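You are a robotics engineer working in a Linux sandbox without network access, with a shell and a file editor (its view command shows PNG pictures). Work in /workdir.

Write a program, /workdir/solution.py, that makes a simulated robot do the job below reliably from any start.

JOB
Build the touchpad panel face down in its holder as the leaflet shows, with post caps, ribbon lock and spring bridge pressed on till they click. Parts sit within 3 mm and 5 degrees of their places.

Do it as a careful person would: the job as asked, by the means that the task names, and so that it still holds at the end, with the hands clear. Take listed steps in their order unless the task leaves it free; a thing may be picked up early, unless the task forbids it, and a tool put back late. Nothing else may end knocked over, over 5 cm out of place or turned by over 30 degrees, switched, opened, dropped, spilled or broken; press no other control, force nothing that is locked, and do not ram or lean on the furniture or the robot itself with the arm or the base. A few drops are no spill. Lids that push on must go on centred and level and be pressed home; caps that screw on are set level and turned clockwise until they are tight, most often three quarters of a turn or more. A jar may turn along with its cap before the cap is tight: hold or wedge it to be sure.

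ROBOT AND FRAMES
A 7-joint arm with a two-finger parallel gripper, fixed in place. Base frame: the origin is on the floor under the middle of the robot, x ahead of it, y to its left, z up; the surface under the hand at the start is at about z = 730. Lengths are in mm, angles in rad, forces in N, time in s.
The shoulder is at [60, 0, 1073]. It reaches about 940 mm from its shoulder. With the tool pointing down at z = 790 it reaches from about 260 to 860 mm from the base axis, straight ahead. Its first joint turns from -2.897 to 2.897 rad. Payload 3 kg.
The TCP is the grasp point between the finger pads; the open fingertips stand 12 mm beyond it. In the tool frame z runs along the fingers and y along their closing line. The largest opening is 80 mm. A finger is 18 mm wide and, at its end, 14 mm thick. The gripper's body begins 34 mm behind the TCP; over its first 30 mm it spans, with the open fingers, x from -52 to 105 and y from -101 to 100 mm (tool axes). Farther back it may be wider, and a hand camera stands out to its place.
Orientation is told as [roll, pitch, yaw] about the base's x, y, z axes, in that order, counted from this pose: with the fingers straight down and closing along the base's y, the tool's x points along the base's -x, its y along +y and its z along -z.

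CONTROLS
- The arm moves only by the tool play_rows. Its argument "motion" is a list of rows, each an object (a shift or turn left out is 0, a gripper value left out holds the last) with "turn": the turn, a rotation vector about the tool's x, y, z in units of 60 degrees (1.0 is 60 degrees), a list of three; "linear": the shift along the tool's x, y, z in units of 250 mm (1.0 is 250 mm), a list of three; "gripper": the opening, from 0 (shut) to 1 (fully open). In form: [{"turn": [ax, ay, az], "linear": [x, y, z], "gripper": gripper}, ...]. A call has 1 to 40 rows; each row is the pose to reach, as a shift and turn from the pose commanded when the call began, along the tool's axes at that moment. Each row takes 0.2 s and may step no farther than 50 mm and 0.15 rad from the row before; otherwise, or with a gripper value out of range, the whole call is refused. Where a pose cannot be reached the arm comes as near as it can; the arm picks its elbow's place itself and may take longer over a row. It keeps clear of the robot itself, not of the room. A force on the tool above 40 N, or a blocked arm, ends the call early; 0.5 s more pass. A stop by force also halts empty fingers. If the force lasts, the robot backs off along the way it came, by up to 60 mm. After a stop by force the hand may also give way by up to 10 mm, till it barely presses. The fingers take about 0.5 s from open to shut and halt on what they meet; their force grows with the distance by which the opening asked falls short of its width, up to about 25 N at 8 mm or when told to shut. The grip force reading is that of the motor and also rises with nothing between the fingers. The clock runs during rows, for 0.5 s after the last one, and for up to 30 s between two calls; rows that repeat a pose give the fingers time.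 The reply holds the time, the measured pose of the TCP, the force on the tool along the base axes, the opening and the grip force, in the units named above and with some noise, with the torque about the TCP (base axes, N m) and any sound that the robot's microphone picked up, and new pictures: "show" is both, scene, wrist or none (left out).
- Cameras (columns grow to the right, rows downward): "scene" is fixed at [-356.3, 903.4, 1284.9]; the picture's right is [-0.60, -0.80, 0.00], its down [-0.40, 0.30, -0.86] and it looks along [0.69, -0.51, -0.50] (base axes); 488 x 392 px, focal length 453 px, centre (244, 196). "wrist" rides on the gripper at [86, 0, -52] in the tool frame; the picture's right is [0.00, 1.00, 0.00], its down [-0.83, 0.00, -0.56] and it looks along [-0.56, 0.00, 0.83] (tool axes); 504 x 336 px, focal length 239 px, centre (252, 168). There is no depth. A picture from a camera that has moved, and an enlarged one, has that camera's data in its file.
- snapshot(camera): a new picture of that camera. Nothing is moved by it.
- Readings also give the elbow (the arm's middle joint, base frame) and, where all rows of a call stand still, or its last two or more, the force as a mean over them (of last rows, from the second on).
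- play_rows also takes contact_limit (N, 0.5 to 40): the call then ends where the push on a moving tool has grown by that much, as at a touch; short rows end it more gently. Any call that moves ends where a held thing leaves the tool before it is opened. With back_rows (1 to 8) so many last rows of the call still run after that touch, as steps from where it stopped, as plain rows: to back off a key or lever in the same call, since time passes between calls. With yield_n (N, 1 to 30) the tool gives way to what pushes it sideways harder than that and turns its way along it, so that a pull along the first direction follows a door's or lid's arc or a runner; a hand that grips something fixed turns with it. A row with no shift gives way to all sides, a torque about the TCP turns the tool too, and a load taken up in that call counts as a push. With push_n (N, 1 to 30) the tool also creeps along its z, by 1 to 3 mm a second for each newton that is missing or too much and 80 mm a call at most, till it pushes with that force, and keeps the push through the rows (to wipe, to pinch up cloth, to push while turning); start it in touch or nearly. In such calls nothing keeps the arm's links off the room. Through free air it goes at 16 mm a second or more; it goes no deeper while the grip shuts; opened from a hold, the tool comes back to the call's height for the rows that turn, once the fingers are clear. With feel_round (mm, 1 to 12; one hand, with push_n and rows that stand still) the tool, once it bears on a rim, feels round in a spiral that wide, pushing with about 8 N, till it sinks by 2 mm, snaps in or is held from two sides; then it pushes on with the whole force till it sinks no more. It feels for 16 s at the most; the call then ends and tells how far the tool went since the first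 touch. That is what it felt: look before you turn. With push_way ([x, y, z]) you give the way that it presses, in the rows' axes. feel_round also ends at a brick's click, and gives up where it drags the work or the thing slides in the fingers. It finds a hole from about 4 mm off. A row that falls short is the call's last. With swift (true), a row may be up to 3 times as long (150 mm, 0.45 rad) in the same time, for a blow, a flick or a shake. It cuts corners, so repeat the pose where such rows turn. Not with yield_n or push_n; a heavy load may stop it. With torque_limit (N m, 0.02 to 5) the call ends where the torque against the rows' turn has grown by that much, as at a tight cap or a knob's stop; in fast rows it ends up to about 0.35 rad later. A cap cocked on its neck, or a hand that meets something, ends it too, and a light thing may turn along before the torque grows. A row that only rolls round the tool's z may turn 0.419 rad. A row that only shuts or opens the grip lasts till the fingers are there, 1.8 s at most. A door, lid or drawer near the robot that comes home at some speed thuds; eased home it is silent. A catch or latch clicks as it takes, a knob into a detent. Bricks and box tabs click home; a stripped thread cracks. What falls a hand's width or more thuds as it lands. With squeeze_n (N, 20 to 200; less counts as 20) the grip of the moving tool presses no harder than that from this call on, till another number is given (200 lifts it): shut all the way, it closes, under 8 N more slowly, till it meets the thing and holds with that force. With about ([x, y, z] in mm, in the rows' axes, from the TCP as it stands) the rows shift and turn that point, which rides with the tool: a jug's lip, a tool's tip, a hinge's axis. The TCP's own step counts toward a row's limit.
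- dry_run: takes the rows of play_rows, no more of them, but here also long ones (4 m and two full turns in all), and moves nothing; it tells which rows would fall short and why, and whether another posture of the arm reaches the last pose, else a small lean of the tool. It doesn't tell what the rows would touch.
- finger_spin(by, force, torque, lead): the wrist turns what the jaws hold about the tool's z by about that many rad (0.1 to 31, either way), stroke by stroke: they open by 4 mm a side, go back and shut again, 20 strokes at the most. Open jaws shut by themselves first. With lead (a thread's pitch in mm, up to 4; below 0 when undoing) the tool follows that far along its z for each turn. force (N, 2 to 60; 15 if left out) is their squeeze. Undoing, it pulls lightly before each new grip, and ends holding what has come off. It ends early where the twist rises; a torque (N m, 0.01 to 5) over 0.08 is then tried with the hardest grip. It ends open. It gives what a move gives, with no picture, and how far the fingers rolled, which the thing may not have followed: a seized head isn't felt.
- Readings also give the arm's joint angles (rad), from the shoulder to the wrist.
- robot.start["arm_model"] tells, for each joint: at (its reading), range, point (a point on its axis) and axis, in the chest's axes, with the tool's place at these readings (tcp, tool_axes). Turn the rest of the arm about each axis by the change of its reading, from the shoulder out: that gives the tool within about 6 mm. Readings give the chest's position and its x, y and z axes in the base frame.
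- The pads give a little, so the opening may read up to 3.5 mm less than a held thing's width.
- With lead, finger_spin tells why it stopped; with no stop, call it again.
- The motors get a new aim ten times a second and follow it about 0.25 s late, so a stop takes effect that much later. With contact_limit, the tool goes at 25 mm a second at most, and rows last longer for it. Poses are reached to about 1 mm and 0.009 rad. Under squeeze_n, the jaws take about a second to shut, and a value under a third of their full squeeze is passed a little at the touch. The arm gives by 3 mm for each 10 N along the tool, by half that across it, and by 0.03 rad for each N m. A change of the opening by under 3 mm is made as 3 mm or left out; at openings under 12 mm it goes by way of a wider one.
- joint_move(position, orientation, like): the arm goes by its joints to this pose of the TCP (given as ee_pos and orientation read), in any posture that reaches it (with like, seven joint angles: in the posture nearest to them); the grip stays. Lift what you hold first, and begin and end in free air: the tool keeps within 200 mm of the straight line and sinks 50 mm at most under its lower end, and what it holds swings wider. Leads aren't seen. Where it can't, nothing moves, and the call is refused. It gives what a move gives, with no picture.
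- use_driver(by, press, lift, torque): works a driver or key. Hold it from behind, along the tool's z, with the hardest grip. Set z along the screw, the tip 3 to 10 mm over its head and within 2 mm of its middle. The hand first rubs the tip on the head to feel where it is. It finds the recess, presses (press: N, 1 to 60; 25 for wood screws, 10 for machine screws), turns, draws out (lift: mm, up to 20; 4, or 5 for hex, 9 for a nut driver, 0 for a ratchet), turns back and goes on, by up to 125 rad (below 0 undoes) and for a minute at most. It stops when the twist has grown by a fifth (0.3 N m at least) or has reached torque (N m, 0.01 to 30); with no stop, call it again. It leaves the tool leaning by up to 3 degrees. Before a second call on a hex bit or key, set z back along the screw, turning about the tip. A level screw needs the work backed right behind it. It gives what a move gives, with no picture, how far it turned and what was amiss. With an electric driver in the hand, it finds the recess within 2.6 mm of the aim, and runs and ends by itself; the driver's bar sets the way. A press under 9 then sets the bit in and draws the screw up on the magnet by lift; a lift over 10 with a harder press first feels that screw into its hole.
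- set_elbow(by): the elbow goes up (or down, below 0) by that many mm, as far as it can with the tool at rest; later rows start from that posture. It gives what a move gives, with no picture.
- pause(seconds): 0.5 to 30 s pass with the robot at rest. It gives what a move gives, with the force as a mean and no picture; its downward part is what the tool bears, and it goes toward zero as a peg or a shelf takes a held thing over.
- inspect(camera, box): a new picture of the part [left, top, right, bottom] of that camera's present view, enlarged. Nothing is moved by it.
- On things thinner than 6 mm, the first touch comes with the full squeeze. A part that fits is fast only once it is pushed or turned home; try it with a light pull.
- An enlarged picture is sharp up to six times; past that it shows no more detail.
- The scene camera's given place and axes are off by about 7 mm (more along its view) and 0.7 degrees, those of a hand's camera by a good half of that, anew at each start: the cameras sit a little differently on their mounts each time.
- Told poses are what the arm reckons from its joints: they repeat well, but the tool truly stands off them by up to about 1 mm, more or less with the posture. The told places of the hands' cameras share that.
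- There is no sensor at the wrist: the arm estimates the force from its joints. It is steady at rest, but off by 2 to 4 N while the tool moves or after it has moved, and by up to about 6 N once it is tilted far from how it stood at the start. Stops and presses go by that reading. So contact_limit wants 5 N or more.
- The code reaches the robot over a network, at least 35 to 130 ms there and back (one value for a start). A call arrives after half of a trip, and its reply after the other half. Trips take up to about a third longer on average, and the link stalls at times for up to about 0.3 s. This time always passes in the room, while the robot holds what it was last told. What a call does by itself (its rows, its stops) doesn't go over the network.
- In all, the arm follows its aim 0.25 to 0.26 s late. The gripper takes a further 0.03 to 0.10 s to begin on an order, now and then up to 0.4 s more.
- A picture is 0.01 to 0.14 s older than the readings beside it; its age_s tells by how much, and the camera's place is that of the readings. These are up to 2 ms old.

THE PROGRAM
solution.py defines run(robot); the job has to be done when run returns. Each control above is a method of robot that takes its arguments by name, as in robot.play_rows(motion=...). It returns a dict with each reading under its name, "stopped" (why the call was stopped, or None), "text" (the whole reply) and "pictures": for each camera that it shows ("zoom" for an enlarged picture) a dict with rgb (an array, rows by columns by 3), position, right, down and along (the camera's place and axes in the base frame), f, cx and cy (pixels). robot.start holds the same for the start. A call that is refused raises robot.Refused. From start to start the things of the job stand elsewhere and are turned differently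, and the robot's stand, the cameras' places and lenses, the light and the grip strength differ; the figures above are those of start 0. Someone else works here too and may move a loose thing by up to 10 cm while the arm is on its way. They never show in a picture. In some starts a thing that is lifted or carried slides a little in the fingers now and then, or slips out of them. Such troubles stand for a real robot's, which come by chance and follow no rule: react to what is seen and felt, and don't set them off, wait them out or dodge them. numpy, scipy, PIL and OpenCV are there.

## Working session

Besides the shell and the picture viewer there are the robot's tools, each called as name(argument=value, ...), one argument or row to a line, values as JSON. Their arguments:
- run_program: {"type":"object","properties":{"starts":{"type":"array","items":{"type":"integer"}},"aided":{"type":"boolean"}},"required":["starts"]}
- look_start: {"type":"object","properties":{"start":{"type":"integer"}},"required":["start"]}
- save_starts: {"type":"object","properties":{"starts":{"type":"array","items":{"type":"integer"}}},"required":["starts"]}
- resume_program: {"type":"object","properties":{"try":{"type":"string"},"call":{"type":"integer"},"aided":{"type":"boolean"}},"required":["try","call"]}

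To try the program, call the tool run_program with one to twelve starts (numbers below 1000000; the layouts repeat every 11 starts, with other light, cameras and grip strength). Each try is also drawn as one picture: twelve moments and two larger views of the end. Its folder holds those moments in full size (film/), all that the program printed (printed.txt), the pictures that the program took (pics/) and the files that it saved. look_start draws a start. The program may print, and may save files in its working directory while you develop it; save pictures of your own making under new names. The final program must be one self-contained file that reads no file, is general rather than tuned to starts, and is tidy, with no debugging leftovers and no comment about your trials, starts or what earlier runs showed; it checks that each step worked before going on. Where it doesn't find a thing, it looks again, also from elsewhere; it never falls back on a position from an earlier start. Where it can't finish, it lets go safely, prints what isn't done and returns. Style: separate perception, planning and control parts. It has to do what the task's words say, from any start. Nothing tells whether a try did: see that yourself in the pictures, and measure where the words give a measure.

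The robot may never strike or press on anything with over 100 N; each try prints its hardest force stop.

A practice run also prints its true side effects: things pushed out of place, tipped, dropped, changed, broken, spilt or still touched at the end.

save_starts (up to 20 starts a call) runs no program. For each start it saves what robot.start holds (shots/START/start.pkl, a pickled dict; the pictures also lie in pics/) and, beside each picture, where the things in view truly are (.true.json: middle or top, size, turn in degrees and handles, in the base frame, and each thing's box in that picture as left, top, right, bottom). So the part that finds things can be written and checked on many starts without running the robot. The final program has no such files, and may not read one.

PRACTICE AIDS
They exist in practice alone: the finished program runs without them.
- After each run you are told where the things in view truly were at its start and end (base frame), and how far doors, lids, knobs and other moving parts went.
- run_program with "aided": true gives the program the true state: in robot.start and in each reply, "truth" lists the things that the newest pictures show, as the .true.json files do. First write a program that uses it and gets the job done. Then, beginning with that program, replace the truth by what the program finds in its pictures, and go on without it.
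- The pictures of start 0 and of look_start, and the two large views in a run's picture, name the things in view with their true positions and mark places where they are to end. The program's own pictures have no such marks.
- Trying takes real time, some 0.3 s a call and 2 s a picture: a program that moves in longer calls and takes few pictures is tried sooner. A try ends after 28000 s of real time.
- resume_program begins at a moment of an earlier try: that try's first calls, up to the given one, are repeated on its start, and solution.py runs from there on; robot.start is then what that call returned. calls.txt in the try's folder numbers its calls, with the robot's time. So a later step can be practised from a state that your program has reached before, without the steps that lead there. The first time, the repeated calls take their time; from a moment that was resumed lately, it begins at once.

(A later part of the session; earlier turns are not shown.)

```bash
cd /workdir; cat src/d_vision.py src/e_finder.py
```

```text
# ---------------------------------------------------------------------------
# Perception: pictures, and fitting a shape's edges to them
# ---------------------------------------------------------------------------

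def told_camera(raw):
    camera = pose(raw["position"])
    camera[:3, :3] = Rotation.from_matrix(np.c_[raw["right"], raw["down"], raw["along"]]).as_matrix()
    return camera


class Picture:
    """A picture from the wrist. The mount is the camera's pose in the tool's frame."""

    def __init__(self, raw, mount, tool, opening):
        self.rgb = np.asarray(raw["rgb"])
        self.focal = raw["f"]
        self.centre = np.array([raw["cx"], raw["cy"]], float)
        self.tool, self.opening = tool, opening
        self.camera = tool @ mount
        self.smooth = cv2.GaussianBlur(self.rgb.astype(np.float32), (0, 0), 0.8)

    @property
    def eye(self):
        return self.camera[:3, 3]

    @property
    def hand(self):
        return fingers(self.opening), self.tool

    def depth(self, points):
        return (points - self.eye) @ self.camera[:3, 2]

    def project(self, points):
        local = (np.asarray(points, float) - self.eye) @ self.camera[:3, :3]
        return self.centre + self.focal * local[..., :2] / np.maximum(local[..., 2:], 1e-3)

    def on_level(self, pixels, z):
        """The points at height z that these pixels show."""
        plan = (np.asarray(pixels, float) - self.centre) / self.focal
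        rays = plan @ self.camera[:3, :2].T + self.camera[:3, 2]
        return self.eye + rays * (z - self.eye[2]) / rays[..., 2:]

    def holds(self, pixels, margin=0.0):
        return np.all((pixels > margin) & (pixels < np.array(self.rgb.shape[1::-1]) - margin), axis=-1)

    def flow(self, points, ways):
        """Pixels moved by each point for a unit step along its way."""
        return (self.project(points + 0.01 * ways) - self.project(points)) / 0.01

    @cached_property
    def tones(self):
        """Warmth, greenness and lightness. Differences in them do not depend on the light."""
        red, green, blue = np.moveaxis(np.log(self.smooth + 10), 2, 0)
        return np.dstack([red - blue, green - (red + blue) / 2, (red + green + blue) / 3])

    @cached_property
    def slopes(self):
        """The products xx, xy and yy of the colour's slopes, relative to the brightness."""
        level = cv2.blur(self.smooth.mean(2), (5, 5))[..., None] + 25
        across = cv2.Sobel(self.smooth, -1, 1, 0, scale=0.125) / level
        along = cv2.Sobel(self.smooth, -1, 0, 1, scale=0.125) / level
        return np.dstack([(across * across).sum(2), (across * along).sum(2), (along * along).sum(2)])


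def sample(image, pixels):
    """The image's values at a two-dimensional array of pixels."""
    return cv2.remap(image, (pixels - 0.5).astype(np.float32), None, cv2.INTER_LINEAR,
                     borderMode=cv2.BORDER_REPLICATE)


def hidden(eye, points, solids, margin):
    """Which points the solids, grown by the margin, hide from the eye."""
    low, high = solids[:, None, :3] - margin, solids[:, None, 3:6] + margin
    rays = points - eye + 1e-9
    near, far = np.sort([(low - eye) / rays, (high - eye) / rays], axis=0)
    offset = eye[:2] - (low + high)[..., :2] / 2
    radius = (high - low)[..., 0] / 2
    square = (rays[:, :2] ** 2).sum(1)
    middle = -(offset * rays[:, :2]).sum(2) / square
    spread = np.sqrt(np.maximum(middle ** 2 - ((offset ** 2).sum(2) - radius ** 2) / square, 0))
    is_round = solids[:, 6:] > 0
    enter = np.maximum(near.max(2), np.where(is_round, middle - spread, 0))
    leave = np.minimum(far.min(2), np.where(is_round, middle + spread, 1))
    return ((enter < leave) & (enter < 1)).any(0)


def unobstructed(picture, points, blockers, margin=0.7):
    """Which points are in the picture and not hidden by the (shape, pose) pairs."""
    clear = picture.holds(picture.project(points), 3) & (picture.depth(points) > 20)
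    for shape, place in blockers:
        back = inverse(place)
        clear[clear] = ~hidden(apply(back, picture.eye), apply(back, points[clear]), shape.solids, margin)
    return clear


def visible_edges(picture, shape, place, blockers, most=360):
    """Points and tangents, in the shape's frame, of the edges that should show."""
    edges = shape.edges
    eye = apply(inverse(place), picture.eye)
    front_a, front_b = (((eye - edges[:, :3]) * edges[:, k:k + 3]).sum(1) > 0 for k in (6, 9))
    edges = edges[(front_a ^ front_b) | (front_a & (edges[:, 12] > 0))]
    edges = edges[unobstructed(picture, apply(place, edges[:, :3]), blockers)]
    edges = edges[~hidden(eye, edges[:, :3], shape.core, -0.2)]
    edges = edges[::len(edges) // most + 1]
    return edges[:, :3], edges[:, 3:6]


def edge_frames(picture, place, points, tangents):
    """The edge points in the base frame, their pixels and their normals in the picture."""
    points = apply(place, points)
    along = unit(picture.flow(points, tangents @ place[:3, :3].T) + 1e-9)
    return points, picture.project(points), along[:, ::-1] * [1, -1]


def twist_flow(picture, points, pivot):
    """Pixels moved by each point for a unit shift along, and turn about, the pivot's axes."""
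    axes = pivot[:3, :3].T
    ways = [np.broadcast_to(axis, points.shape) for axis in axes]
    ways += [np.cross(axis, points - pivot[:3, 3]) for axis in axes]
    return np.stack([picture.flow(points, way) for way in ways], axis=2)


def edge_evidence(picture, pixels, normals):
    """From 0 to 1: how clearly an edge with each normal passes through each pixel."""
    xx, xy, yy = np.moveaxis(sample(picture.slopes, pixels), -1, 0)
    across = xx * normals[:, 0] ** 2 + 2 * xy * normals[:, 0] * normals[:, 1] + yy * normals[:, 1] ** 2
    strength = np.maximum(np.sqrt(np.abs(across)) - np.sqrt(np.abs(xx + yy - across)), 0)
    return strength / (strength + 0.06)


def best_twist(picture, pixels, normals, flow, spread):
    """Tries a grid of twists along the three loosest ways."""
    reach = np.sqrt((flow ** 2).sum(1).mean(0)) * spread * 2
    ways = [k for k in np.argsort(-reach)[:3] if reach[k] > 1.5]
    if not ways:
        return np.zeros(6)
    ticks = [np.linspace(-2, 2, 2 * int(min(np.ceil(reach[k] / 1.3), 9)) + 1) for k in ways]
    grid = np.stack(np.meshgrid(*ticks), axis=-1).reshape(-1, len(ways))
    twists = np.zeros((len(grid), 6))
    twists[:, ways] = grid * spread[ways]
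    some = slice(None, None, len(pixels) // 120 + 1)
    moved = pixels[some] + np.einsum("nij,kj->kni", flow[some], twists)
    scores = edge_evidence(picture, moved, normals[some]).mean(1) - 0.004 * (grid ** 2).sum(1)
    return twists[np.argmax(scores)]


def edge_offsets(picture, pixels, normals, radius):
    """How far along each normal the nearest clear edge lies, and whether there is one."""
    ticks = np.arange(-radius - 1, radius + 1.1, 0.5)
    across = pixels[:, None] + normals[:, None] * ticks[:, None]
    along = (normals[:, ::-1] * [1, -1])[:, None]
    profile = sum(sample(picture.smooth, across + k * along) for k in (-1, 0, 1)) / 3
    slope = norm(profile[:, 2:] - profile[:, :-2], axis=2)
    before, here, after, ticks = slope[:, :-2], slope[:, 1:-1], slope[:, 2:], ticks[2:-2]
    merit = here * ((here >= before) & (here > after)) * np.exp(-0.5 * (ticks / radius) ** 2)
    pick = np.arange(len(pixels)), merit.argmax(1)
    bend = np.minimum(before[pick] - 2 * here[pick] + after[pick], -1e-6)
    offsets = ticks[pick[1]] + np.clip(0.25 * (before[pick] - after[pick]) / bend, -0.5, 0.5)
    return offsets, merit[pick] > 0.03 * (profile.mean((1, 2)) + 40)


@dataclass
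class Sighting:
    """A fitted pose. Support is the share of the expected edges that were found there."""
    pose: np.ndarray
    support: float = 0.0
    count: int = 0
    information: np.ndarray = None


def fit(picture, shape, guess, spread, blockers=(), pivot=None):
    """Moves the shape from the guess onto the picture's edges. The spread tells how far
    off the guess may be, along and about the axes of the pivot (default: its own)."""
    pivot = guess if pivot is None else pivot
    spread = np.asarray(spread, float)
    held = inverse(pivot) @ guess
    twist = np.zeros(6)
    for stage, radius in enumerate((None, 4, 3, 2, 2, 1.5)):
        moved = pivot @ pose(twist[:3], twist[3:])
        if stage in (0, 1, 4):
            edges = visible_edges(picture, shape, moved @ held, blockers)
            if len(edges[0]) < 12:
                return Sighting(guess)
        points, pixels, normals = edge_frames(picture, moved @ held, *edges)
        flow = twist_flow(picture, points, moved)
        if radius is None:
            twist = best_twist(picture, pixels, normals, flow, spread)
            continue
        offsets, found = edge_offsets(picture, pixels, normals, radius)
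        rows = np.einsum("ni,nij->nj", normals, flow)
        noise = np.hypot(0.25, 0.1 * picture.focal / picture.depth(points))
        step = np.zeros(6)
        for _ in range(4):
            misses = offsets - rows @ step
            weights = found / (1 + (misses / np.maximum(radius / 4, noise)) ** 2) ** 2
            weights = weights / noise ** 2 * min(1, 30 / len(rows))
            information = rows.T @ (rows * weights[:, None])
            step = np.linalg.solve(information + np.diag(spread ** -2),
                                   rows.T @ (weights * offsets) - twist / spread ** 2)
        twist = twist + step
    support = np.mean(found & (np.abs(offsets - rows @ step) < 0.6 + 1.5 * noise))
    return Sighting(pivot @ pose(twist[:3], twist[3:]) @ held, support, len(rows), information)


LOOSE = np.array([3, 3, 3, 0.01, 0.01, 0.015])
ON_LEVEL = np.array([2, 2, 0.2, 0.002, 0.002, 0.03])


def twist_of(matrix):
    return np.r_[matrix[:3, 3], turn_of(matrix)]


def whitener(sighting, shift_error, turn_error):
    """Scales a twist from the sighting by how unlikely it is, given some error of the arm."""
    error = np.diag([shift_error ** 2] * 3 + [turn_error ** 2] * 3)
    weight = sighting.information @ inverse(np.eye(6) + error @ sighting.information)
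    return np.linalg.cholesky((weight + weight.T) / 2 + 1e-6 * np.eye(6)).T


def calibrate(frame_views, finger_views, told_mount, frame):
    """The camera's true mount and the frame's pose, from pictures of the frame and of the fingers."""
    def unpack(values):
        return told_mount @ pose(values[:3], values[3:6]), level_pose(*values[6:])

    def misses(values):
        mount, frame = unpack(values)
        return np.concatenate([values[:6] / LOOSE] + [
            scale @ twist_of(inverse(tool @ mount @ in_camera) @ (frame if of_frame else tool))
            for tool, in_camera, of_frame, scale in terms])

    unknowns = np.r_[np.zeros(6), frame[:3, 3], yaw_of(frame)]
    for _ in range(3):
        mount, frame = unpack(unknowns)
        terms = []
        for picture in frame_views + finger_views:
            picture.camera = picture.tool @ mount
        for picture in frame_views:
            seen = fit(picture, FRAME, frame, LOOSE, [picture.hand])
            if seen.support > 0.5:
                terms.append((picture.tool, inverse(picture.camera) @ seen.pose, True, whitener(seen, 0.3, 0.001)))
        for picture in finger_views:
            seen = fit(picture, finger_marks(picture.opening), picture.tool, 0.7 * LOOSE)
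            if seen.support > 0.5:
                terms.append((picture.tool, inverse(picture.camera) @ seen.pose, False, whitener(seen, 0.2, 0.003)))
        unknowns = least_squares(misses, unknowns, loss="soft_l1", x_scale="jac").x
    mount, frame = unpack(unknowns)
    for picture in frame_views + finger_views:
        picture.camera = picture.tool @ mount
    return mount, frame


# ---------------------------------------------------------------------------
# Perception: finding things on the table
# ---------------------------------------------------------------------------

COLOUR_SOFTNESS = np.array([0.12, 0.06, 0.2], np.float32)


def in_range(tones, colour):
    low, high = np.array(colour, np.float32).T
    return np.clip(np.minimum(tones - low, high - tones) / COLOUR_SOFTNESS + 0.5, 0, 1).min(-1)


def table_tone(picture, frame):
    """The table's colour, from a band round the holder."""
    band = np.vstack([mark(Outline(0, 0, 330 + k, 180 + k), -HOLDER_HEIGHT, 10).edges[:, :3] for k in (0, 30, 60)])
    band = apply(frame, band)
    band = band[unobstructed(picture, band, [picture.hand])]
    return np.median(sample(picture.tones, picture.project(band)[None])[0], axis=0)


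def relative_tones(picture, table):
    """The picture's tones less those that the table has in it."""
    tones = picture.tones - table
    bare = in_range(tones, BARE) > 0.5
    return tones - np.median(tones[bare], axis=0) if bare.mean() > 0.1 else tones


def silhouette(picture, things):
    """The pixels that the (shape, pose) pairs cover."""
    mask = np.zeros(picture.rgb.shape[:2], np.uint8)
    for shape, place in things:
        for points in shape.rims:
            points = apply(place, points)
            points = points[picture.depth(points) > 10]
            if len(points) > 2:
                corners = np.round(8 * (picture.project(points) - 0.5)).astype(np.int32)
                cv2.fillConvexPoly(mask, cv2.convexHull(corners), 1, shift=3)
    return mask


def grown(mask, pixels):
    return (cv2.distanceTransform(1 - mask, cv2.DIST_L2, 3) <= pixels).astype(np.uint8)


class Plan:
    """A picture redrawn as seen from straight above, over a square round a place."""

    def __init__(self, picture, place, reach, step, covered):
        self.place, self.step = place, step
        self.ticks = np.arange(-reach, reach + step / 2, step)
        x, y = np.meshgrid(self.ticks, self.ticks)
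        points = apply(place, np.dstack([x, y, np.zeros_like(x)]))
        self.pixels = np.clip(picture.project(points), -9, 9999)
        self.seen = (picture.holds(self.pixels, 1) * (1 - sample(covered, self.pixels))).astype(np.float32)

    def draw(self, image):
        return sample(image, self.pixels) * self.seen

    def stencil(self, yaw, inner, outer=(), middle=(0, 0)):
        """The cells that lie in an outline of the inner size but not in one of the outer size."""
        half = int(np.ceil((norm(inner) / 2 + norm(middle)) / self.step))
        x, y = np.meshgrid(*[np.arange(-half, half + 1) * self.step] * 2)
        along = x * np.cos(yaw) + y * np.sin(yaw) - middle[0]
        across = y * np.cos(yaw) - x * np.sin(yaw) - middle[1]

        def cover(size):
            depth = (size[0] / 2 - np.hypot(along, across) if len(size) == 1 else
                     np.minimum(size[0] / 2 - np.abs(along), size[1] / 2 - np.abs(across)))
            return np.clip(depth / self.step + 0.5, 0, 1)

        return (cover(inner) - (cover(outer) if len(outer) else 0)).astype(np.float32)

    def mean(self, drawing, stencil, unseen):
        """The drawing's mean under the stencil, at each cell. Hidden cells count as unseen."""
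        return unseen + cv2.filter2D(drawing - unseen * self.seen, -1, stencil / stencil.sum(),
                                     borderType=cv2.BORDER_CONSTANT)

    def peaks(self, scores, yaws, least, apart, most):
        """The best poses, given a map of scores for each yaw."""
        best, turns = np.max(scores, axis=0), np.argmax(scores, axis=0)
        found = []
        while len(found) < most and best.max() > least:
            row, column = np.unravel_index(best.argmax(), best.shape)
            found.append((best.max(), self.place @ level_pose(*self.ticks[[column, row]], 0, yaws[turns[row, column]])))
            cv2.circle(best, (int(column), int(row)), int(apart / self.step), -1, -1)
        return found


def spot_frame(picture, table_z, near, reach):
    """A score and a rough pose of the frame: it is light, with dark windows and a dark border."""
    plan = Plan(picture, level_pose(*near, table_z + HOLDER_HEIGHT + 5), reach, 5, silhouette(picture, [picture.hand]))
    light = plan.draw(picture.tones[..., 2])
    yaws, scores = np.arange(0, 2 * np.pi, np.pi / 24), []
    for yaw in yaws:
        floor = np.minimum(*(plan.mean(light, plan.stencil(yaw, (250, 18), middle=(0, y)), 0) for y in (-46, 46)))
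        floor = np.minimum(floor, plan.mean(light, plan.stencil(yaw, (36, 60), middle=(54, 0)), 0))
        dark = [plan.mean(light, plan.stencil(yaw, size, middle=middle), 9) for size, middle in (
            ((70, 36), (-20, 0)), ((18, 40), (99, 0)), ((280, 8), (0, -69)), ((280, 8), (0, 69)))]
        scores.append(floor - (np.max(dark, axis=0) + np.mean(dark, axis=0)) / 2)
    found = plan.peaks(scores, yaws, 0.25, 100, 1)
    return (found[0][0], shifted(found[0][1], (0, 0, -5))) if found else (0, None)


def find_leaflet(picture, tones, bench):
    """The pose of the leaflet's foot: a long light edge behind the frame, with the table before it."""
    plan = Plan(picture, bench @ pose((0, 230, 4)), 480, 4, silhouette(picture, [picture.hand]))
    bare = plan.draw(in_range(tones, BARE))
    yaws, scores = np.radians(np.arange(-30, 31, 2)), []
    for yaw in yaws:
        sheet = plan.mean(bare, plan.stencil(yaw, (LEAFLET_WIDTH, 60), middle=(0, 30)), 0.5)
        front = plan.mean(bare, plan.stencil(yaw, (LEAFLET_WIDTH, 20), middle=(0, -10)), 0.5)
        sides = sum(plan.mean(bare, plan.stencil(yaw, (40, 30), middle=(side * (LEAFLET_WIDTH / 2 + 25), 15)), 0.5)
                    for side in (-1, 1))
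        scores.append((front - sheet + 0.15 * (sides - 1)) * (np.abs(plan.ticks) < 150)[:, None])
    found = plan.peaks(scores, yaws, 0.45, 100, 1)
    return fit_leaflet([picture], shifted(found[0][1], (0, 0, -4))) if found else None


def fit_leaflet(pictures, place):
    """The leaflet's pose that agrees best with all the pictures."""
    spread = np.array([6, 3, 0.3, 0.005, 0.001, 0.015])
    information, evidence = np.diag(spread ** -2), np.zeros(6)
    for picture in pictures:
        seen = fit(picture, SHEET, place @ SHEET_PLACE, spread, [picture.hand], place)
        if seen.support > 0.5:
            information = information + seen.information
            evidence += seen.information @ twist_of(inverse(place) @ seen.pose @ inverse(SHEET_PLACE))
    x, y, _, _, _, yaw = np.linalg.solve(information, evidence)
    return place @ level_pose(x, y, 0, yaw)


@dataclass(eq=False)
class Item:
    """A part where it was seen. Merit tells, from 0 to 1, how well it matched."""
    kind: Kind
    pose: np.ndarray
    merit: float = 1.0

    @property
    def solid(self):
        return self.kind.shape, self.pose

    def overlaps(self, other):
        return min(distance(self.pose[None, :3, 3] + 2 * UP, *other.solid),
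                   distance(other.pose[None, :3, 3] + 2 * UP, *self.solid)) < 6


def patch_share(picture, tones, place, tell):
    """How much of a patch on a part has the patch's colour."""
    outline, z, colour = tell
    points = apply(place, mark(outline, z, 2).edges[:, :3])
    shares = in_range(sample(tones, picture.project(points)[None])[0], colour)
    return np.where(unobstructed(picture, points, [picture.hand]), shares, 0.3).mean()


def appraise(picture, tones, kind, guess, spread, blockers, covered):
    """Fits a part near the guess and tells how well its edges, colour and surroundings match."""
    seen, sureness = fit(picture, kind.shape, guess, spread, blockers), 1.0
    if kind.tell:
        ends = [seen.pose, seen.pose @ level_pose(0, 0, 0, np.pi)]
        shares = [patch_share(picture, tones, end, kind.tell) for end in ends]
        seen = fit(picture, kind.shape, ends[np.argmax(shares)], spread / 2, blockers)
        sureness = np.clip(0.5 + np.ptp(shares), 0, 1)
    scale = picture.focal / picture.depth(seen.pose[:3, 3])
    mask = silhouette(picture, [(kind.shape, seen.pose)])
    inside = (mask > 0) & (covered == 0)
    ring = (grown(mask, 2 + 6 * scale) > grown(mask, 1 + scale)) & (covered == 0)
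    if not inside.any() or not ring.any():
        return Item(kind, guess, 0)
    rims = apply(seen.pose, np.vstack(kind.shape.rims))
    shown = unobstructed(picture, rims[::len(rims) // 100 + 1], blockers).mean()
    colour = in_range(tones[inside], kind.colour).mean()
    around = in_range(tones[ring], BARE).mean()
    merit = seen.support * np.sqrt(colour * shown) * around * sureness
    item = Item(kind, level_pose(*seen.pose[:2, 3], guess[2, 3], yaw_of(seen.pose)), merit)
    item.dbg = np.round((seen.support, colour, around, shown, sureness, scale), 2)  #DBG
    return item


def find_parts(picture, tones, kind, place, reach, blockers, most):
    """The parts of a kind that stand on the table within reach of the place, best first."""
    covered = grown(silhouette(picture, blockers), 2)
    size = kind.size if kind.turns else kind.size[:1]
    step = float(np.clip(min(size) / 7, 2, 6))
    level, slack = (3, 4) if min(size) > 40 else (kind.height / 2, 0.6 * kind.height)
    plan = Plan(picture, shifted(place, (0, 0, level)), reach, step, covered)
    key, bare = plan.draw(in_range(tones, kind.colour)), plan.draw(in_range(tones, BARE))
    around = (bare + plan.seen - key) / 2
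    yaws = np.linspace(0, np.pi, 18, endpoint=False) if kind.turns else np.zeros(1)
    scores = [plan.mean(key, plan.stencil(yaw, size), 0.3)
              + plan.mean(around, plan.stencil(yaw, size + slack + 16, size + slack), 0.6) - 1 for yaw in yaws]
    spread = np.array([step, step, 0.2, 0.002, 0.002, 0.06 if kind.turns else 1e-4])
    items = [appraise(picture, tones, kind, shifted(guess, (0, 0, -level)), spread, blockers, covered)
             for _, guess in plan.peaks(scores, yaws, 0.35, max(size) / 2 + 8, most)]
    return sorted(items, key=lambda item: -item.merit)


def coil_contrast(picture, item):
    """How much the lightness varies up the side of a round part that faces the camera."""
    toward = unit((picture.eye - item.pose[:3, 3]) * [1, 1, 0])
    columns = [apply(pose(item.pose[:3, 3], (0, 0, turn)), 6 * toward) for turn in (-0.5, 0, 0.5)]
    points = np.array(columns)[:, None] + np.linspace(2.5, 13.5, 30)[:, None] * UP
    return sample(picture.tones[..., 2], picture.project(points)).std(1).mean()


class World:
    """What is known of the table. The bench axes lie on the table under the frame, y away from the robot."""
    LEAST_MERIT = 0.3

    def __init__(self, frame, table):
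        self.frame, self.table = frame, table
        self.leaflet = None
        self.seen_low, self.seen_high = np.array([-250.0, -100.0]), np.array([250.0, 250.0])
        self.loose, self.built = [], []

    @property
    def table_z(self):
        return self.frame[2, 3] - HOLDER_HEIGHT

    @property
    def bench(self):
        facing = self.frame[:2, 1] @ self.frame[:2, 3] > 0
        return level_pose(*self.frame[:2, 3], self.table_z, yaw_of(self.frame) + (0 if facing else np.pi))

    def fixtures(self):
        things = [(HOLDER, self.frame), (FRAME, self.frame)] + [item.solid for item in self.built]
        if self.leaflet is not None:
            things += [(SHEET, self.leaflet @ SHEET_PLACE), (STAND, self.leaflet)]
        return things

    def obstacles(self, but=None):
        """All that is in the hand's way. Where no table was seen beside or behind, a wall is assumed."""
        (left, _), (right, back) = self.seen_low, self.seen_high
        walls = Shape(solids=np.array([[left - 999, -999, 0, left, 999, 999, 0], [right, -999, 0, 1999, 999, 999, 0],
                                       [-999, max(back, 300), 0, 999, 1999, 999, 0]]))
        return [item.solid for item in self.loose if item is not but] + self.fixtures() + [(walls, self.bench)]

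    def chart(self, picture):
        """Notes how far the table goes, and where the leaflet stands."""
        tones = relative_tones(picture, self.table)
        bare = cv2.erode((in_range(tones, BARE) > 0.5).astype(np.uint8), np.ones((3, 3)))
        points = picture.on_level(np.argwhere(bare[::3, ::3])[:, ::-1] * 3 + 0.5, self.table_z)
        points = points[(picture.depth(points) > 0) & (norm(points - picture.eye, 1) < 2.2 * (picture.eye[2] - self.table_z))]
        if len(points) > 200:
            points = np.sort(apply(inverse(self.bench), points)[:, :2], axis=0)
            self.seen_low, self.seen_high = np.minimum(self.seen_low, points[10]), np.maximum(self.seen_high, points[-10])
        if self.leaflet is None:
            self.leaflet = find_leaflet(picture, tones, self.bench)

    def find_again(self, picture, item, reach):
        """The item as this picture shows it, within reach of where it was; or None."""
        kind = SPACER if item.kind is SPRING else item.kind
        blockers = self.fixtures() + [other.solid for other in self.loose if other is not item] + [picture.hand]
        found = find_parts(picture, relative_tones(picture, self.table), kind, item.pose, reach, blockers, 3)
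        dbg('again', kind.name, reach, [(round(gap(i.pose, item.pose), 1), round(i.merit, 2), getattr(i, 'dbg', 0)) for i in found])  #DBG
        if not found or found[0].merit < self.LEAST_MERIT:
            return None
        if kind is SPACER:
            dbg('coil', round(coil_contrast(picture, found[0]), 3))  #DBG
            kind = SPRING if coil_contrast(picture, found[0]) > 0.13 else SPACER
        spread = [1, 1, 0.1, 0.001, 0.001, 0.02 if kind.turns else 1e-4]
        seen = fit(picture, kind.shape, shifted(found[0].pose, (0, 0, self.table_z - item.pose[2, 3])), spread, blockers).pose
        return Item(kind, level_pose(*seen[:2, 3], self.table_z, yaw_of(seen)), found[0].merit)

    def take_stock(self, pictures, wanted):
        """Finds the loose parts afresh; wanted tells how many of each kind. Tells whether all were found.
        From afar the spring counts as a spacer."""
        views = [(picture, relative_tones(picture, self.table)) for picture in pictures]
        self.loose = []
        for kind in sorted(wanted, key=lambda kind: -kind.size.prod()):
            blockers = self.fixtures() + [item.solid for item in self.loose]
            found = []
            for picture, tones in views:
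                middle = level_pose(*picture.on_level(picture.centre, self.table_z), yaw_of(picture.tool))
                found += find_parts(picture, tones, kind, middle, 400, blockers + [picture.hand], wanted[kind] + 1)
            kept = []
            for item in sorted(found, key=lambda item: -item.merit):
                if item.merit > self.LEAST_MERIT and not any(item.overlaps(other) for other in kept + self.loose):
                    kept.append(item)
            self.loose += kept[:wanted[kind]]
            dbg('stock', kind.name, [(apply(inverse(self.bench), i.pose[:3, 3])[:2].round().tolist(), round(i.merit, 2)) for i in kept])  #DBG
        return len(self.loose) == sum(wanted.values())
```

```bash
cd /workdir; cat src/f_planning.py src/g_control.py; cat dev/x_log.py dev/x_drop.py dev/u.py
```

```text
# ---------------------------------------------------------------------------
# Planning: the arm's postures
# ---------------------------------------------------------------------------

class Kinematics:
    """Postures with the elbow straight over the line from the shoulder to the hand."""
    MOVING = [0, 1, 3, 4, 5, 6]
    LEAST_ELBOW_BEND = 0.6

    def __init__(self, start):
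        model = start["arm_model"]
        chest = pose(start["chest position"])
        chest[:3, :3] = np.transpose(start["chest axes"])
        tool = pose(model["tcp"])
        tool[:3, :3] = Rotation.from_matrix(np.transpose(model["tool_axes"])).as_matrix()
        self.tool = chest @ tool
        self.home = np.array(model["at"])
        self.limits = np.array(model["range"]) + [0.04, -0.04]
        self.limits[3, 0] = self.LEAST_ELBOW_BEND
        self.points = apply(chest, model["point"])
        self.axes = unit(np.array(model["axis"]) @ chest[:3, :3].T)
        self.shoulder = self.points[0]
        self.wrist = apply(inverse(self.tool), self.points[5])
        self.span = norm(np.diff(self.points[[1, 3, 5]], axis=0), 1).sum()

    def forward(self, joints):
        """The tool's pose, and a point and the axis of each joint."""
        turns = Rotation.from_rotvec(self.axes * (joints - self.home)[:, None]).as_matrix()
        motion, points, axes = np.eye(4), [], []
        for point, axis, turn in zip(self.points, self.axes, turns):
            points.append(apply(motion, point))
            axes.append(motion[:3, :3] @ axis)
            step = np.eye(4)
            step[:3, :3], step[:3, 3] = turn, point - turn @ point
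            motion = motion @ step
        return motion @ self.tool, np.array(points), np.array(axes)

    def bearing(self, position):
        return np.arctan2(position[1] - self.shoulder[1], position[0] - self.shoulder[0])

    def distance(self, position):
        return norm(np.asarray(position)[:2] - self.shoulder[:2])

    def spans(self, target):
        """Whether the stretched arm is long enough. The wrist lies on a circle round the tool's axis."""
        shoulder = apply(inverse(target), self.shoulder)
        return np.hypot(norm(shoulder[:2]) - norm(self.wrist[:2]), shoulder[2] - self.wrist[2]) < self.span

    def solve(self, target):
        """The joint angles for this pose of the tool, or None."""
        if not self.spans(target):
            return None
        bearing = self.bearing(target[:3, 3])
        joints = np.array([bearing, 0.4, 0, 1.6, 0, np.pi - 2, wrap(bearing - yaw_of(target), -3.93)])
        for _ in range(25):
            tool, points, axes = self.forward(joints)
            error = np.r_[(target[:3, 3] - tool[:3, 3]) / 300, turn_of(target @ inverse(tool))]
            if norm(error) < 1e-3:
                inside = np.all((joints > self.limits[:, 0]) & (joints < self.limits[:, 1]))
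                return joints if inside else None
            rates = np.c_[np.cross(axes, tool[:3, 3] - points) / 300, axes][self.MOVING].T
            step = np.linalg.solve(rates.T @ rates + 1e-4 * np.eye(6), rates.T @ error)
            joints[self.MOVING] += step * min(1, 0.6 / norm(step))
            joints[3] = max(joints[3], self.LEAST_ELBOW_BEND - 0.05)
        return None


# ---------------------------------------------------------------------------
# Planning: grasps and routes
# ---------------------------------------------------------------------------

class NoWay(Failure):
    """The hand cannot get there."""


APPROACH = pose((0, 0, -65))
RELEASE = 7.0
NO_LOAD = np.zeros((0, 3))


@dataclass
class Grasp:
    """The tool's pose in a part's frame, the part's pose in the tool's frame
    once the fingers have shut, and the opening to come with."""
    tool: np.ndarray
    held: np.ndarray
    opening: float


def grasp_on(kind, turn=0.0, lean=0.0, offset=0.0, short=0.0):
    """The kind's grip, turned about the vertical, leaning about the closing line, shifted along it by
    the offset (which shutting the fingers takes out) and short of the middle by a share of its size."""
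    grip = kind.grip
    along, across = abs(np.cos(turn)) + 1e-6, abs(np.sin(turn)) + 1e-6
    span = min(grip.width * along + grip.length * across, (grip.width + 18 * across) / along,
               (grip.length + 18 * along) / across) if kind.turns else grip.width
    pads = level_pose(grip.x, 0, grip.tips + 6, grip.turn + np.pi / 2 + turn)
    tool = pads @ tool_pose((-np.sign(lean) * short * min(grip.length, 30), 0, 0), 0, lean) @ pose((0, 0, -6))
    return Grasp(tool @ pose((0, offset, 0)), inverse(tool), span + 2 * abs(offset) + (10 if offset else 14))


class Planner:
    """Chooses grasps and routes that the arm reaches and that keep it clear of all that is known."""

    def __init__(self, kinematics, world, mount):
        self.kinematics, self.world = kinematics, world
        self.hand = hand_body(mount).skin

    def clearance(self, joints, opening, obstacles, load=NO_LOAD, most=15.0):
        """The gap round the hand, the forearm and the load (points in the tool's frame)."""
        tool, pivots, _ = self.kinematics.forward(joints)
        points = apply(tool, np.vstack([self.hand, fingers(round(opening)).skin, load]))
        forearm = np.linspace(pivots[3], pivots[5], 6)
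        above_table = points[:len(self.hand), 2].min() - self.world.table_z - 3
        return min([above_table] + [distance(points, *thing, most) for thing in obstacles]
                   + [distance(forearm, *thing, most + 70) - 70 for thing in obstacles[-3:]])

    def stance(self, tool, opening, obstacles, load=NO_LOAD):
        """The cost of coming to this pose along the fingers, infinite where that cannot be done."""
        there = self.kinematics.solve(tool)
        room = 0 if there is None else self.clearance(there, opening, obstacles, load)
        before = self.kinematics.solve(tool @ APPROACH) if room > 0.5 else None
        if before is None:
            return np.inf
        room = min([room] + [self.clearance(there + share * (before - there), opening, obstacles) for share in (0.3, 1)])
        return 0.3 * abs(there[6]) + 0.5 * abs(there[4]) + 8 / room if room > 0.5 else np.inf

    def all_round(self, item, count):
        """Turns of the item's grip, starting from one that is square to the item, or to the table."""
        first = 0 if item.kind.turns else yaw_of(self.world.bench) - yaw_of(item.pose)
        return first + np.arange(count) * 2 * np.pi / count

    def to_seat(self, item, seat, place=None):
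        """The best upright grasp of the item (were it at this place) with its pose on the seat, or None."""
        kind, obstacles = item.kind, self.world.obstacles(but=item)
        item = item if place is None else Item(kind, place)
        grasps = [grasp_on(kind, turn) for turn in self.all_round(item, 2 if kind.turns else 24)]
        options = sorted(((self.stance(item.pose @ grasp.tool, grasp.opening, obstacles), grasp) for grasp in grasps),
                         key=lambda option: option[0])
        plans = [(np.inf, None, None)]
        for cost, grasp in options[:2 if kind.turns else 1]:
            ends = {0: np.arange(4) * np.pi / 2 - yaw_of(grasp.tool), 1: [0], 2: [0, np.pi]}[kind.turns]
            for goal in (seat @ level_pose(0, 0, 0, end) for end in ends if cost < np.inf):
                release = self.stance(goal @ grasp.tool, kind.grip.width + RELEASE, obstacles)
                plans.append((cost + 2 * release, grasp, goal))
        cost, grasp, goal = min(plans, key=lambda plan: plan[0])
        return (grasp, goal) if cost < np.inf else None

    def any_grasp(self, item):
        """The least crooked grasp of an item that cannot be taken upright, or None."""
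        def crookedness(choice):
            turn, lean, offset, short = choice
            skew = abs(np.sin(2 * turn)) * (1 + kind.size.max() / 60) + abs(np.sin(turn)) if kind.turns else 0
            return 2 * abs(lean) + abs(offset) / 20 + 4 * short + skew

        kind, obstacles = item.kind, self.world.obstacles(but=item)
        choices = product(self.all_round(item, 48), np.arange(-8, 9) * 0.1, np.arange(-4, 5) * 6, (0, 0.25))
        least, best = np.inf, None
        for choice in sorted(choices, key=crookedness):
            if crookedness(choice) + 0.6 > least:
                break
            grasp = grasp_on(kind, *choice)
            if grasp.opening <= 80:
                between = np.linspace((0, -grasp.opening / 2, 9), (0, grasp.opening / 2, 9), 12)
                cost = crookedness(choice) + self.stance(item.pose @ grasp.tool, grasp.opening, obstacles, between)
                if cost < least:
                    least, best = cost, grasp
                    best.dbg = np.round(choice, 2).tolist(), round(float(cost), 1)  #DBG
        return best

    def resting_place(self, item, grasp, seat):
        """A free place near the item where it can be set down and taken upright, or None."""
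        bench, obstacles = self.world.bench, self.world.obstacles(but=item)
        grid = apply(bench, [(x, y, 0) for x in range(-400, 401, 20) for y in range(-160, 161, 20)])
        for position in sorted(grid, key=lambda position: norm(position - item.pose[:3, 3])):
            if self.kinematics.distance(position) > 770:
                continue
            swing = self.kinematics.bearing(position) - self.kinematics.bearing(item.pose[:3, 3])
            for turn in (0, -0.6, 0.6, -1.2, 1.2) if item.kind.turns else (0,):
                place = level_pose(*position, yaw_of(item.pose) + swing + turn)
                rims = apply(place, np.vstack(item.kind.shape.rims))
                if (apply(inverse(bench), rims)[:, 1].min() > self.world.seen_low[1] + 20
                        and min(distance(rims, *thing) for thing in obstacles) > 12
                        and self.stance(place @ inverse(grasp.held), grasp.opening, obstacles) < 3
                        and self.to_seat(item, seat, place)):
                    return place
        return None

    def route(self, joints, target, opening, obstacles, load=NO_LOAD):
        """Poses with their postures, to be gone through by the joints, that lead to the target."""
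        def is_clear(postures):
            for a, b in zip(postures, postures[1:]):
                steps = int(np.abs(b - a) @ [40, 35, 25, 25, 10, 12, 6]) + 3
                if any(self.clearance(between, opening, obstacles, load) < margin for between in np.linspace(a, b, steps)[1:-1]):
                    return False
            return True

        start, goal = self.kinematics.forward(joints)[0], self.kinematics.solve(target)
        if goal is None:
            raise NoWay("a pose is out of reach")
        margin = min([9] + [self.clearance(end, opening, obstacles, load) - 2 for end in (joints, goal)])
        detours = [[]]
        for rise, pull in ((40, 0), (90, 0), (60, 100), (150, 60), (200, 160)):
            over = [self.raised(end, rise, pull) for end in (start, target)]
            detours += [[self.raised(blend(start, target, 0.5), rise, pull)], over[:1], over[1:], over]
        for detour in detours:
            postures = [self.kinematics.solve(via) for via in detour] + [goal]
            if all(posture is not None for posture in postures) and is_clear([joints] + postures):
                return list(zip(detour + [target], postures))
        raise NoWay("there is no clear way")

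    def raised(self, tool, rise, pull):
        """The pose lifted, and drawn toward the robot as far as that leaves room."""
        bearing = self.kinematics.bearing(tool[:3, 3])
        pull = min(pull, self.kinematics.distance(tool[:3, 3]) - 380)
        return shifted(tool, (-pull * np.cos(bearing), -pull * np.sin(bearing), rise))

# ---------------------------------------------------------------------------
# Control
# ---------------------------------------------------------------------------

class Arm:
    """The robot's controls in terms of poses. Rows are laid out from the measured
    pose, so each call also takes out what the one before fell short by."""

    def __init__(self, robot):
        self.robot = robot
        self.take(robot.start)
        self.mount = inverse(self.pose) @ told_camera(robot.start["pictures"]["wrist"])

    def take(self, reply):
        self.reply = reply
        turn = Rotation.from_euler("xyz", reply["orientation"]).as_rotvec()
        self.pose = pose(reply["ee_pos"], turn) @ FINGERS_DOWN
        self.joints = np.array(reply["joint angles"])
        self.opening = reply["opening"]
        return reply

    def play(self, poses, opening=None, **options):
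        rows = []
        for target in poses:
            change = inverse(self.pose) @ target
            row = {"linear": (change[:3, 3] / 250).tolist(), "turn": (turn_of(change) / (np.pi / 3)).tolist()}
            if opening is not None:
                row["gripper"] = float(np.clip(opening / 80, 0, 1))
            rows.append(row)
        return self.take(self.robot.play_rows(motion=rows, **options))

    def move(self, target, step=30.0, rest=1, opening=None, **options):
        """Goes straight to the target, by at most step mm a row."""
        change = inverse(self.pose) @ target
        count = int(np.clip(max(norm(change[:3, 3]) / step, norm(turn_of(change)) / 0.12) + 1, 1, 40 - rest))
        poses = [blend(self.pose, target, k / count) for k in range(1, count + 1)]
        return self.play(poses + [target] * rest, opening, **options)

    def shift(self, by, **options):
        return self.move(shifted(self.pose, by), **options)

    def trim(self, target, point, tries=3):
        """The arm reaches its aim only to about a millimetre. This corrects the aim
        till the point (in the tool's frame) is as near its place as the arm can get."""
        for attempt in range(tries):
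            miss = apply(inverse(self.pose) @ target, point) - point
            turn = turn_of(inverse(self.pose) @ target)
            miss[2] = 0
            miss[np.abs(miss) < 0.35 + 0.05 * attempt] = 0
            turn[np.abs(turn) < 0.005 + 0.001 * attempt] = 0
            if not miss.any() and not turn.any():
                return
            self.play([self.pose @ pose(point + miss, turn) @ pose(-point)] * 2)

    def grip(self, opening):
        return self.play([self.pose] * 2, opening)

    def swing(self, target, joints):
        """Goes to the target by the joints, in the posture given."""
        angles = Rotation.from_matrix((target @ FINGERS_DOWN)[:3, :3]).as_euler("xyz")
        return self.take(self.robot.joint_move(position=target[:3, 3].tolist(), orientation=angles.tolist(),
                                               like=joints.tolist()))

    def push(self, force, rows, **options):
        """Presses straight down with this force."""
        down = (-UP @ self.pose[:3, :3]).tolist()
        return self.play([self.pose] * rows, push_n=force, push_way=down, **options)

    def heard_snap(self):
        return re.search(r"heard:.*\b(snap|click)", self.reply["text"]) is not None

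    def settle(self):
        self.play([self.pose])

    def look(self, point=None, half=56):
        """A picture from the wrist, enlarged round a point if one is given."""
        if point is None:
            raw = self.robot.snapshot(camera="wrist")["pictures"]["wrist"]
        else:
            whole = Picture(self.robot.start["pictures"]["wrist"], self.mount, self.pose, self.opening)
            size = np.array([1.5 * half, half])
            middle = np.clip(whole.project(point), size, whole.rgb.shape[1::-1] - size)
            box = np.r_[middle - size, middle + size].astype(int).tolist()
            raw = self.robot.inspect(camera="wrist", box=box)["pictures"]["zoom"]
        return Picture(raw, self.mount, self.pose, self.opening)

    def look_from_scene(self):
        raw = self.robot.snapshot(camera="scene")["pictures"]["scene"]
        return Picture(raw, inverse(self.pose) @ told_camera(raw), self.pose, self.opening)


# ---- dev logging
import pickle as _pk, os as _os, traceback as _tb
np.set_printoptions(precision=3,suppress=True,linewidth=200)
_n=[0]; _tag=['']; _truth=[None]; _log=[]
def _f(a):
    if isinstance(a,np.ndarray) and a.shape==(6,): return '[%.1f %.1f %.1f|%.3f %.3f %.3f]'%tuple(a)
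    return str(a).replace('np.float64','').replace('np.float32','').replace('array','')
def dbg(*a):
    with open('log.txt','a') as f: f.write(' '.join(_f(x) for x in a)+'\n')
def tag(t): _tag[0]=t
def err(item,axes=None):
    c=apply(item.pose,(0,0,item.kind.height/2)); T=[t for t in (_truth[0] or []) if t['name']==item.kind.name]
    if not T: return 'T?'
    t=min(T,key=lambda t:norm(np.array(t['centre'])-c)); d=np.array(t['centre'])-c; d[2]=sum(t['foot_top_z'])/2-c[2]
    dy=wrap(np.radians(t['yaw'])-yaw_of(item.pose))
    if item.kind.turns==2: dy=wrap(2*dy)/2
    if axes is not None: d=d@axes[:3,:3]
    return 'T(%.1f %.1f %.1f yaw %.0f tilt %s)'%(*d,np.degrees(dy) if item.kind.turns else 0,t.get('tilt'))
def _extra(r):
    return ' '.join(l for l in r['text'].split('\n')[1:] if l.split(':')[0] not in ('time_s','ee_pos','orientation','wrist_force','moment','opening','grasp_force','joint angles','elbow','chest position','chest axes','mean force','truth') and not l.startswith('joints allow'))[:260]
def say(A,w,goal):
    r=A.arm.reply; dbg(w,r['time_s'],twist_of(inverse(goal)@A.arm.pose@A.holding.pose),'F',r['wrist_force'],r['opening'],r['stopped'] or '',_extra(r))
class _Spy:
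    def __init__(s,robot,arm): s._r=robot; s._a=arm
    def __getattr__(s,k):
        v=getattr(s._r,k)
        if k not in('snapshot','inspect'): return v
        def f(**kw):
            r=v(**kw); a=s._a; _os.makedirs('d',exist_ok=True); _truth[0]=r.get('truth')
            raw=dict(list(r['pictures'].values())[0])
            _pk.dump(dict(pic=raw,tool=a.pose,opening=a.opening,mount=a.mount,truth=r.get('truth'),tag=_tag[0],q=a.joints,t=a.reply['time_s']),open('d/%03d.pkl'%_n[0],'wb'))
            dbg('  pic',_n[0],_tag[0]); _n[0]+=1
            return r
        return f
_init=Arm.__init__
def _i(self,robot): _init(self,robot); self.robot=_Spy(robot,self)
Arm.__init__=_i
def after_loss(A):
    tag('loss'); A.arm.look(); A.arm.look_from_scene()
    k=A.steps[0][0]; dbg('LOSS',[(t['name'],apply(inverse(A.world.frame),t['centre']).round().tolist(),t['tilt']) for t in (_truth[0] or []) if t['name']==k.name])
def finish(A):
    tag('end'); A.arm.look(); dbg('END',A.arm.reply['time_s'])
_run=run
def run(robot):
    try: _run(robot)
    except Exception: dbg('CRASH',_tb.format_exc()); print('CRASH',_tb.format_exc()[-300:])

# ---- dev experiment: let parts go in mid-carry and record how they land
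def _assemble(A):
    A.get_bearings(); A.survey(); arm,w=A.arm,A.world
    rng=np.random.default_rng(int(abs(arm.mount[0,3])*1e5)%100000); first=rng.choice([0,3,3,8,8,8]); dbg('FIRST',first)
    known={}
    for f in sorted(_os.listdir('d')):
        for t in _pk.load(open('d/'+f,'rb'))['truth'] or []: known[tuple(t['centre'])]=t['name']
    for n,(kind,seat) in enumerate(STEPS):
        if first==3 and kind is BOARD: continue
        if first==0 and kind in(SPACER,CAP): continue
        for attempt in range(2):
          try:
            if n<first: A.install(kind,seat); [known.__setitem__(tuple(t['centre']),t['name']) for t in _truth[0]]; break
            goal=A.fetch(kind,w.frame@pose(seat))
            level=w.frame[2,3]+12+max([34]+[i.pose[2,3]+i.kind.height-w.frame[2,3] for i in w.built])
            arm.shift((level-w.table_z)*UP,step=15); A.check_hold()
            end=shifted(goal,(level-goal[2,3])*UP)@inverse(A.holding.pose); u=rng.uniform(.3,1); d=unit(end[:3,3]-arm.pose[:3,3])
            at=shifted(end,(1-u)*(arm.pose[:3,3]-end[:3,3])); v=rng.uniform(10,45)*min(1,(1.1-u)*4)
            A.travel(shifted(at,-3*v*d)); o=arm.opening; A.holding=None
            rows=[]
            for k in range(1,6):
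                c=inverse(arm.pose)@shifted(arm.pose,k*v*d); rows.append(dict(linear=(c[:3,3]/250).tolist(),gripper=0 if k<3 else min(1,(o+8)/80)))
            arm.take(arm.robot.play_rows(motion=rows)); arm.shift(30*UP,opening=80)
            tag('fallen far '+kind.name); A.look_from(A.lookout(A.planner.raised(at,0,100)[:3,3]))
            T=[t for t in _truth[0] if t['name']==kind.name and all(norm(np.array(t['centre'])-k)>4 for k,nm in known.items() if nm==kind.name)]
            T=sorted(T,key=lambda t:norm(np.array(t['centre'])-at[:3,3])); back=inverse(w.frame)
            if not T: dbg('FELL',kind.name,'from',apply(back,at[:3,3]).round(),'v',round(v*5),'UNSEEN'); break
            t=T[0]; known[tuple(t['centre'])]=kind.name
            dbg('FELL',kind.name,'from',apply(back,at[:3,3]).round(),'v',round(v*5),'to',apply(back,t['centre']).round(),'tilt',t['tilt'],'yaw',t['yaw'],t['foot_top_z'])
            tag('fallen near '+kind.name); c=np.array(t['centre'],float)
            if kind.size.max()<120:
              for turn in(0,1.3):
                A.travel(tool_pose((*c[:2],max(c[2]+65,w.frame[2,3]+75)),A.kinematics.bearing(c)+turn)); arm.settle(); arm.look(c,70)
            break
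          except Failure as e:
            dbg('FAIL',e)
            if isinstance(e,(Lost,NoWay)): break
Assembler.assemble=_assemble
import sys,glob,pickle,time; sys.path.insert(0,'/workdir/dev')
src=''.join(open(f).read() for f in sorted(glob.glob('/workdir/src/*.py')))
open('/workdir/dev/sol.py','w').write(src)
import sol
sol.dbg=lambda *a:print(*a) if getattr(sol,"V",0) else None
from sol import *
np.set_printoptions(precision=3,suppress=True,linewidth=160)
from scipy.optimize import least_squares
def ld(f): return pickle.load(open(f,'rb'))
def tool_of(ee,o): return pose(ee)@pose(turn=Rotation.from_euler('xyz',o).as_rotvec())@FINGERS_DOWN
def six(T): return np.r_[T[:3,3],turn_of(T)]
def overlay(p,items,sc=1,blockers=()):
    im=cv2.resize(p.rgb[:,:,::-1].copy(),None,fx=sc,fy=sc,interpolation=cv2.INTER_CUBIC)
    for k,(shape,place) in enumerate(items):
        P,_=visible_edges(p,shape,place,blockers,2000)
        for u in p.project(apply(place,P)):
            cv2.circle(im,(int((u[0]*sc-.5)*16),int((u[1]*sc-.5)*16)),10,[(255,0,255),(0,255,0),(0,255,255),(255,255,0)][k%4],-1,cv2.LINE_AA,4)
    return im
def montage(L,out,nc=3,sc=1):
    h=max(l.shape[0] for l in L); w=max(l.shape[1] for l in L)
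    M=np.zeros((h*((len(L)+nc-1)//nc),w*nc,3),np.uint8)
    for i,l in enumerate(L): M[i//nc*h:i//nc*h+l.shape[0],i%nc*w:i%nc*w+l.shape[1]]=l
    if sc!=1: M=cv2.resize(M,None,fx=sc,fy=sc,interpolation=cv2.INTER_AREA)
    cv2.imwrite('/workdir/view/'+out,M)
def label(im,t,y=14):
    im=np.ascontiguousarray(im); cv2.putText(im,str(t),(3,y),0,0.45,(0,0,0),3); cv2.putText(im,str(t),(3,y),0,0.45,(0,255,255),1); return im
def dimfit(make,par,free,pics,poses,prior=(0.3,0.3,0.2,.002,.002,.003),blockers=None,rads=(6,4,3,2,2)):
    """make(par)->Shape (same row count!); each pic has own pose twist with prior; plus a common (x,y,yaw)."""
    par=dict(par); n=len(pics); prior=np.array(prior); x=np.r_[[par[k] for k in free],np.zeros(3+6*n)]; nf=len(free)
    def un(x):
        q=dict(par); q.update(zip(free,x[:nf])); C=level_pose(x[nf],x[nf+1],0,x[nf+2])
        return q,[poses[i]@C@pose(x[nf+3+6*i:nf+6+6*i],x[nf+6+6*i:nf+9+6*i]) for i in range(n)]
    for rad in rads:
        q,T=un(x); S=make(q); M=[]
        D=[]
        for k in free:
            q2=dict(q); q2[k]+=1e-3; S2=make(q2); D.append((S2.edges[:,:3]-S.edges[:,:3])/1e-3 if S2.edges.shape==S.edges.shape else 0*S.edges[:,:3])
        D=np.array(D); xs=x[:nf].copy()
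        for i,p in enumerate(pics):
            P,Tn=visible_edges(p,S,T[i],blockers[i] if blockers else (),3000)
            idx=np.array([np.argmin(((S.edges[:,:6]-np.r_[a,b])**2).sum(1)) for a,b in zip(P,Tn)])
            _,u,nn=edge_frames(p,T[i],P,Tn); o,f=edge_offsets(p,u,nn,rad); M.append((idx[f],(u+nn*o[:,None])[f],nn[f]))
        def res(x):
            q,T=un(x); E=S.edges[:,:3]+np.einsum('k,kni->ni',x[:nf]-xs,D)
            return np.concatenate([((p.project(apply(t,E[m[0]]))-m[1])*m[2]).sum(1) for p,t,m in zip(pics,T,M)]+[(x[nf+3:]/np.tile(prior,n))*0.5,0.1*(x[:nf]-[par[k] for k in free])])
        x=least_squares(res,x,loss='cauchy',f_scale=max(.5,rad/4),x_scale='jac',max_nfev=25).x
    q,T=un(x); print('res',np.median(abs(res(x))).round(2),{k:round(float(q[k]),2) for k in free})
    return q,T
def pic(run,i,mount=None):
    d=ld(glob.glob(f'/workdir/runs/{run}*/d/%03d.pkl'%i)[0]); p=Picture(d['pic'],d['mount'] if mount is None else mount,d['tool'],d['opening']); p.d=d; return p
def pics(run,tag='',mount=None):
    n=len(glob.glob(f'/workdir/runs/{run}*/d/*.pkl')); o=[]
    for i in range(n):
        d=ld(glob.glob(f'/workdir/runs/{run}*/d/%03d.pkl'%i)[0])
        if tag in d['tag']: p=pic(run,i,mount); p.i=i; o.append(p)
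    return o

def nominal(run):
    d=ld(glob.glob(f'/workdir/runs/{run}*/d/000.pkl')[0]); return inverse(d['tool'])@told_camera(d['pic'])
def survey(s):
    S=ld(f'/workdir/runs/009_start{s}/survey.pkl'); P=[]
    for v in S['views']:
        p=Picture(v['pic'],inverse(v['tool'])@told_camera(v['pic']),v['tool'],80); P.append(p)
    return P,ld('/workdir/dev/truth.pkl')[s%11]
def tpose(t): return level_pose(*t['centre'][:2],t['foot_top_z'][0],np.radians(t['yaw']))
import re
def logvec(l): return np.array([float(x) for x in re.search(r'\[([-\d. ]+)\|([-\d. ]+)\]',l).group(0).strip('[]').replace('|',' ').split()])
def frame_of(run):
    l=[l for l in open(glob.glob(f'/workdir/runs/{run}*/log.txt')[0]) if l.startswith('mount')][0]; v=logvec(l.split('frame')[1]); return pose(v[:3],v[3:])
def calib_mount(run):
    return [p for p in pics(run,'survey')][0].d['mount']
def cal_views(run):
    m=calib_mount(run); P=pics(run,'cal',m); return P
```

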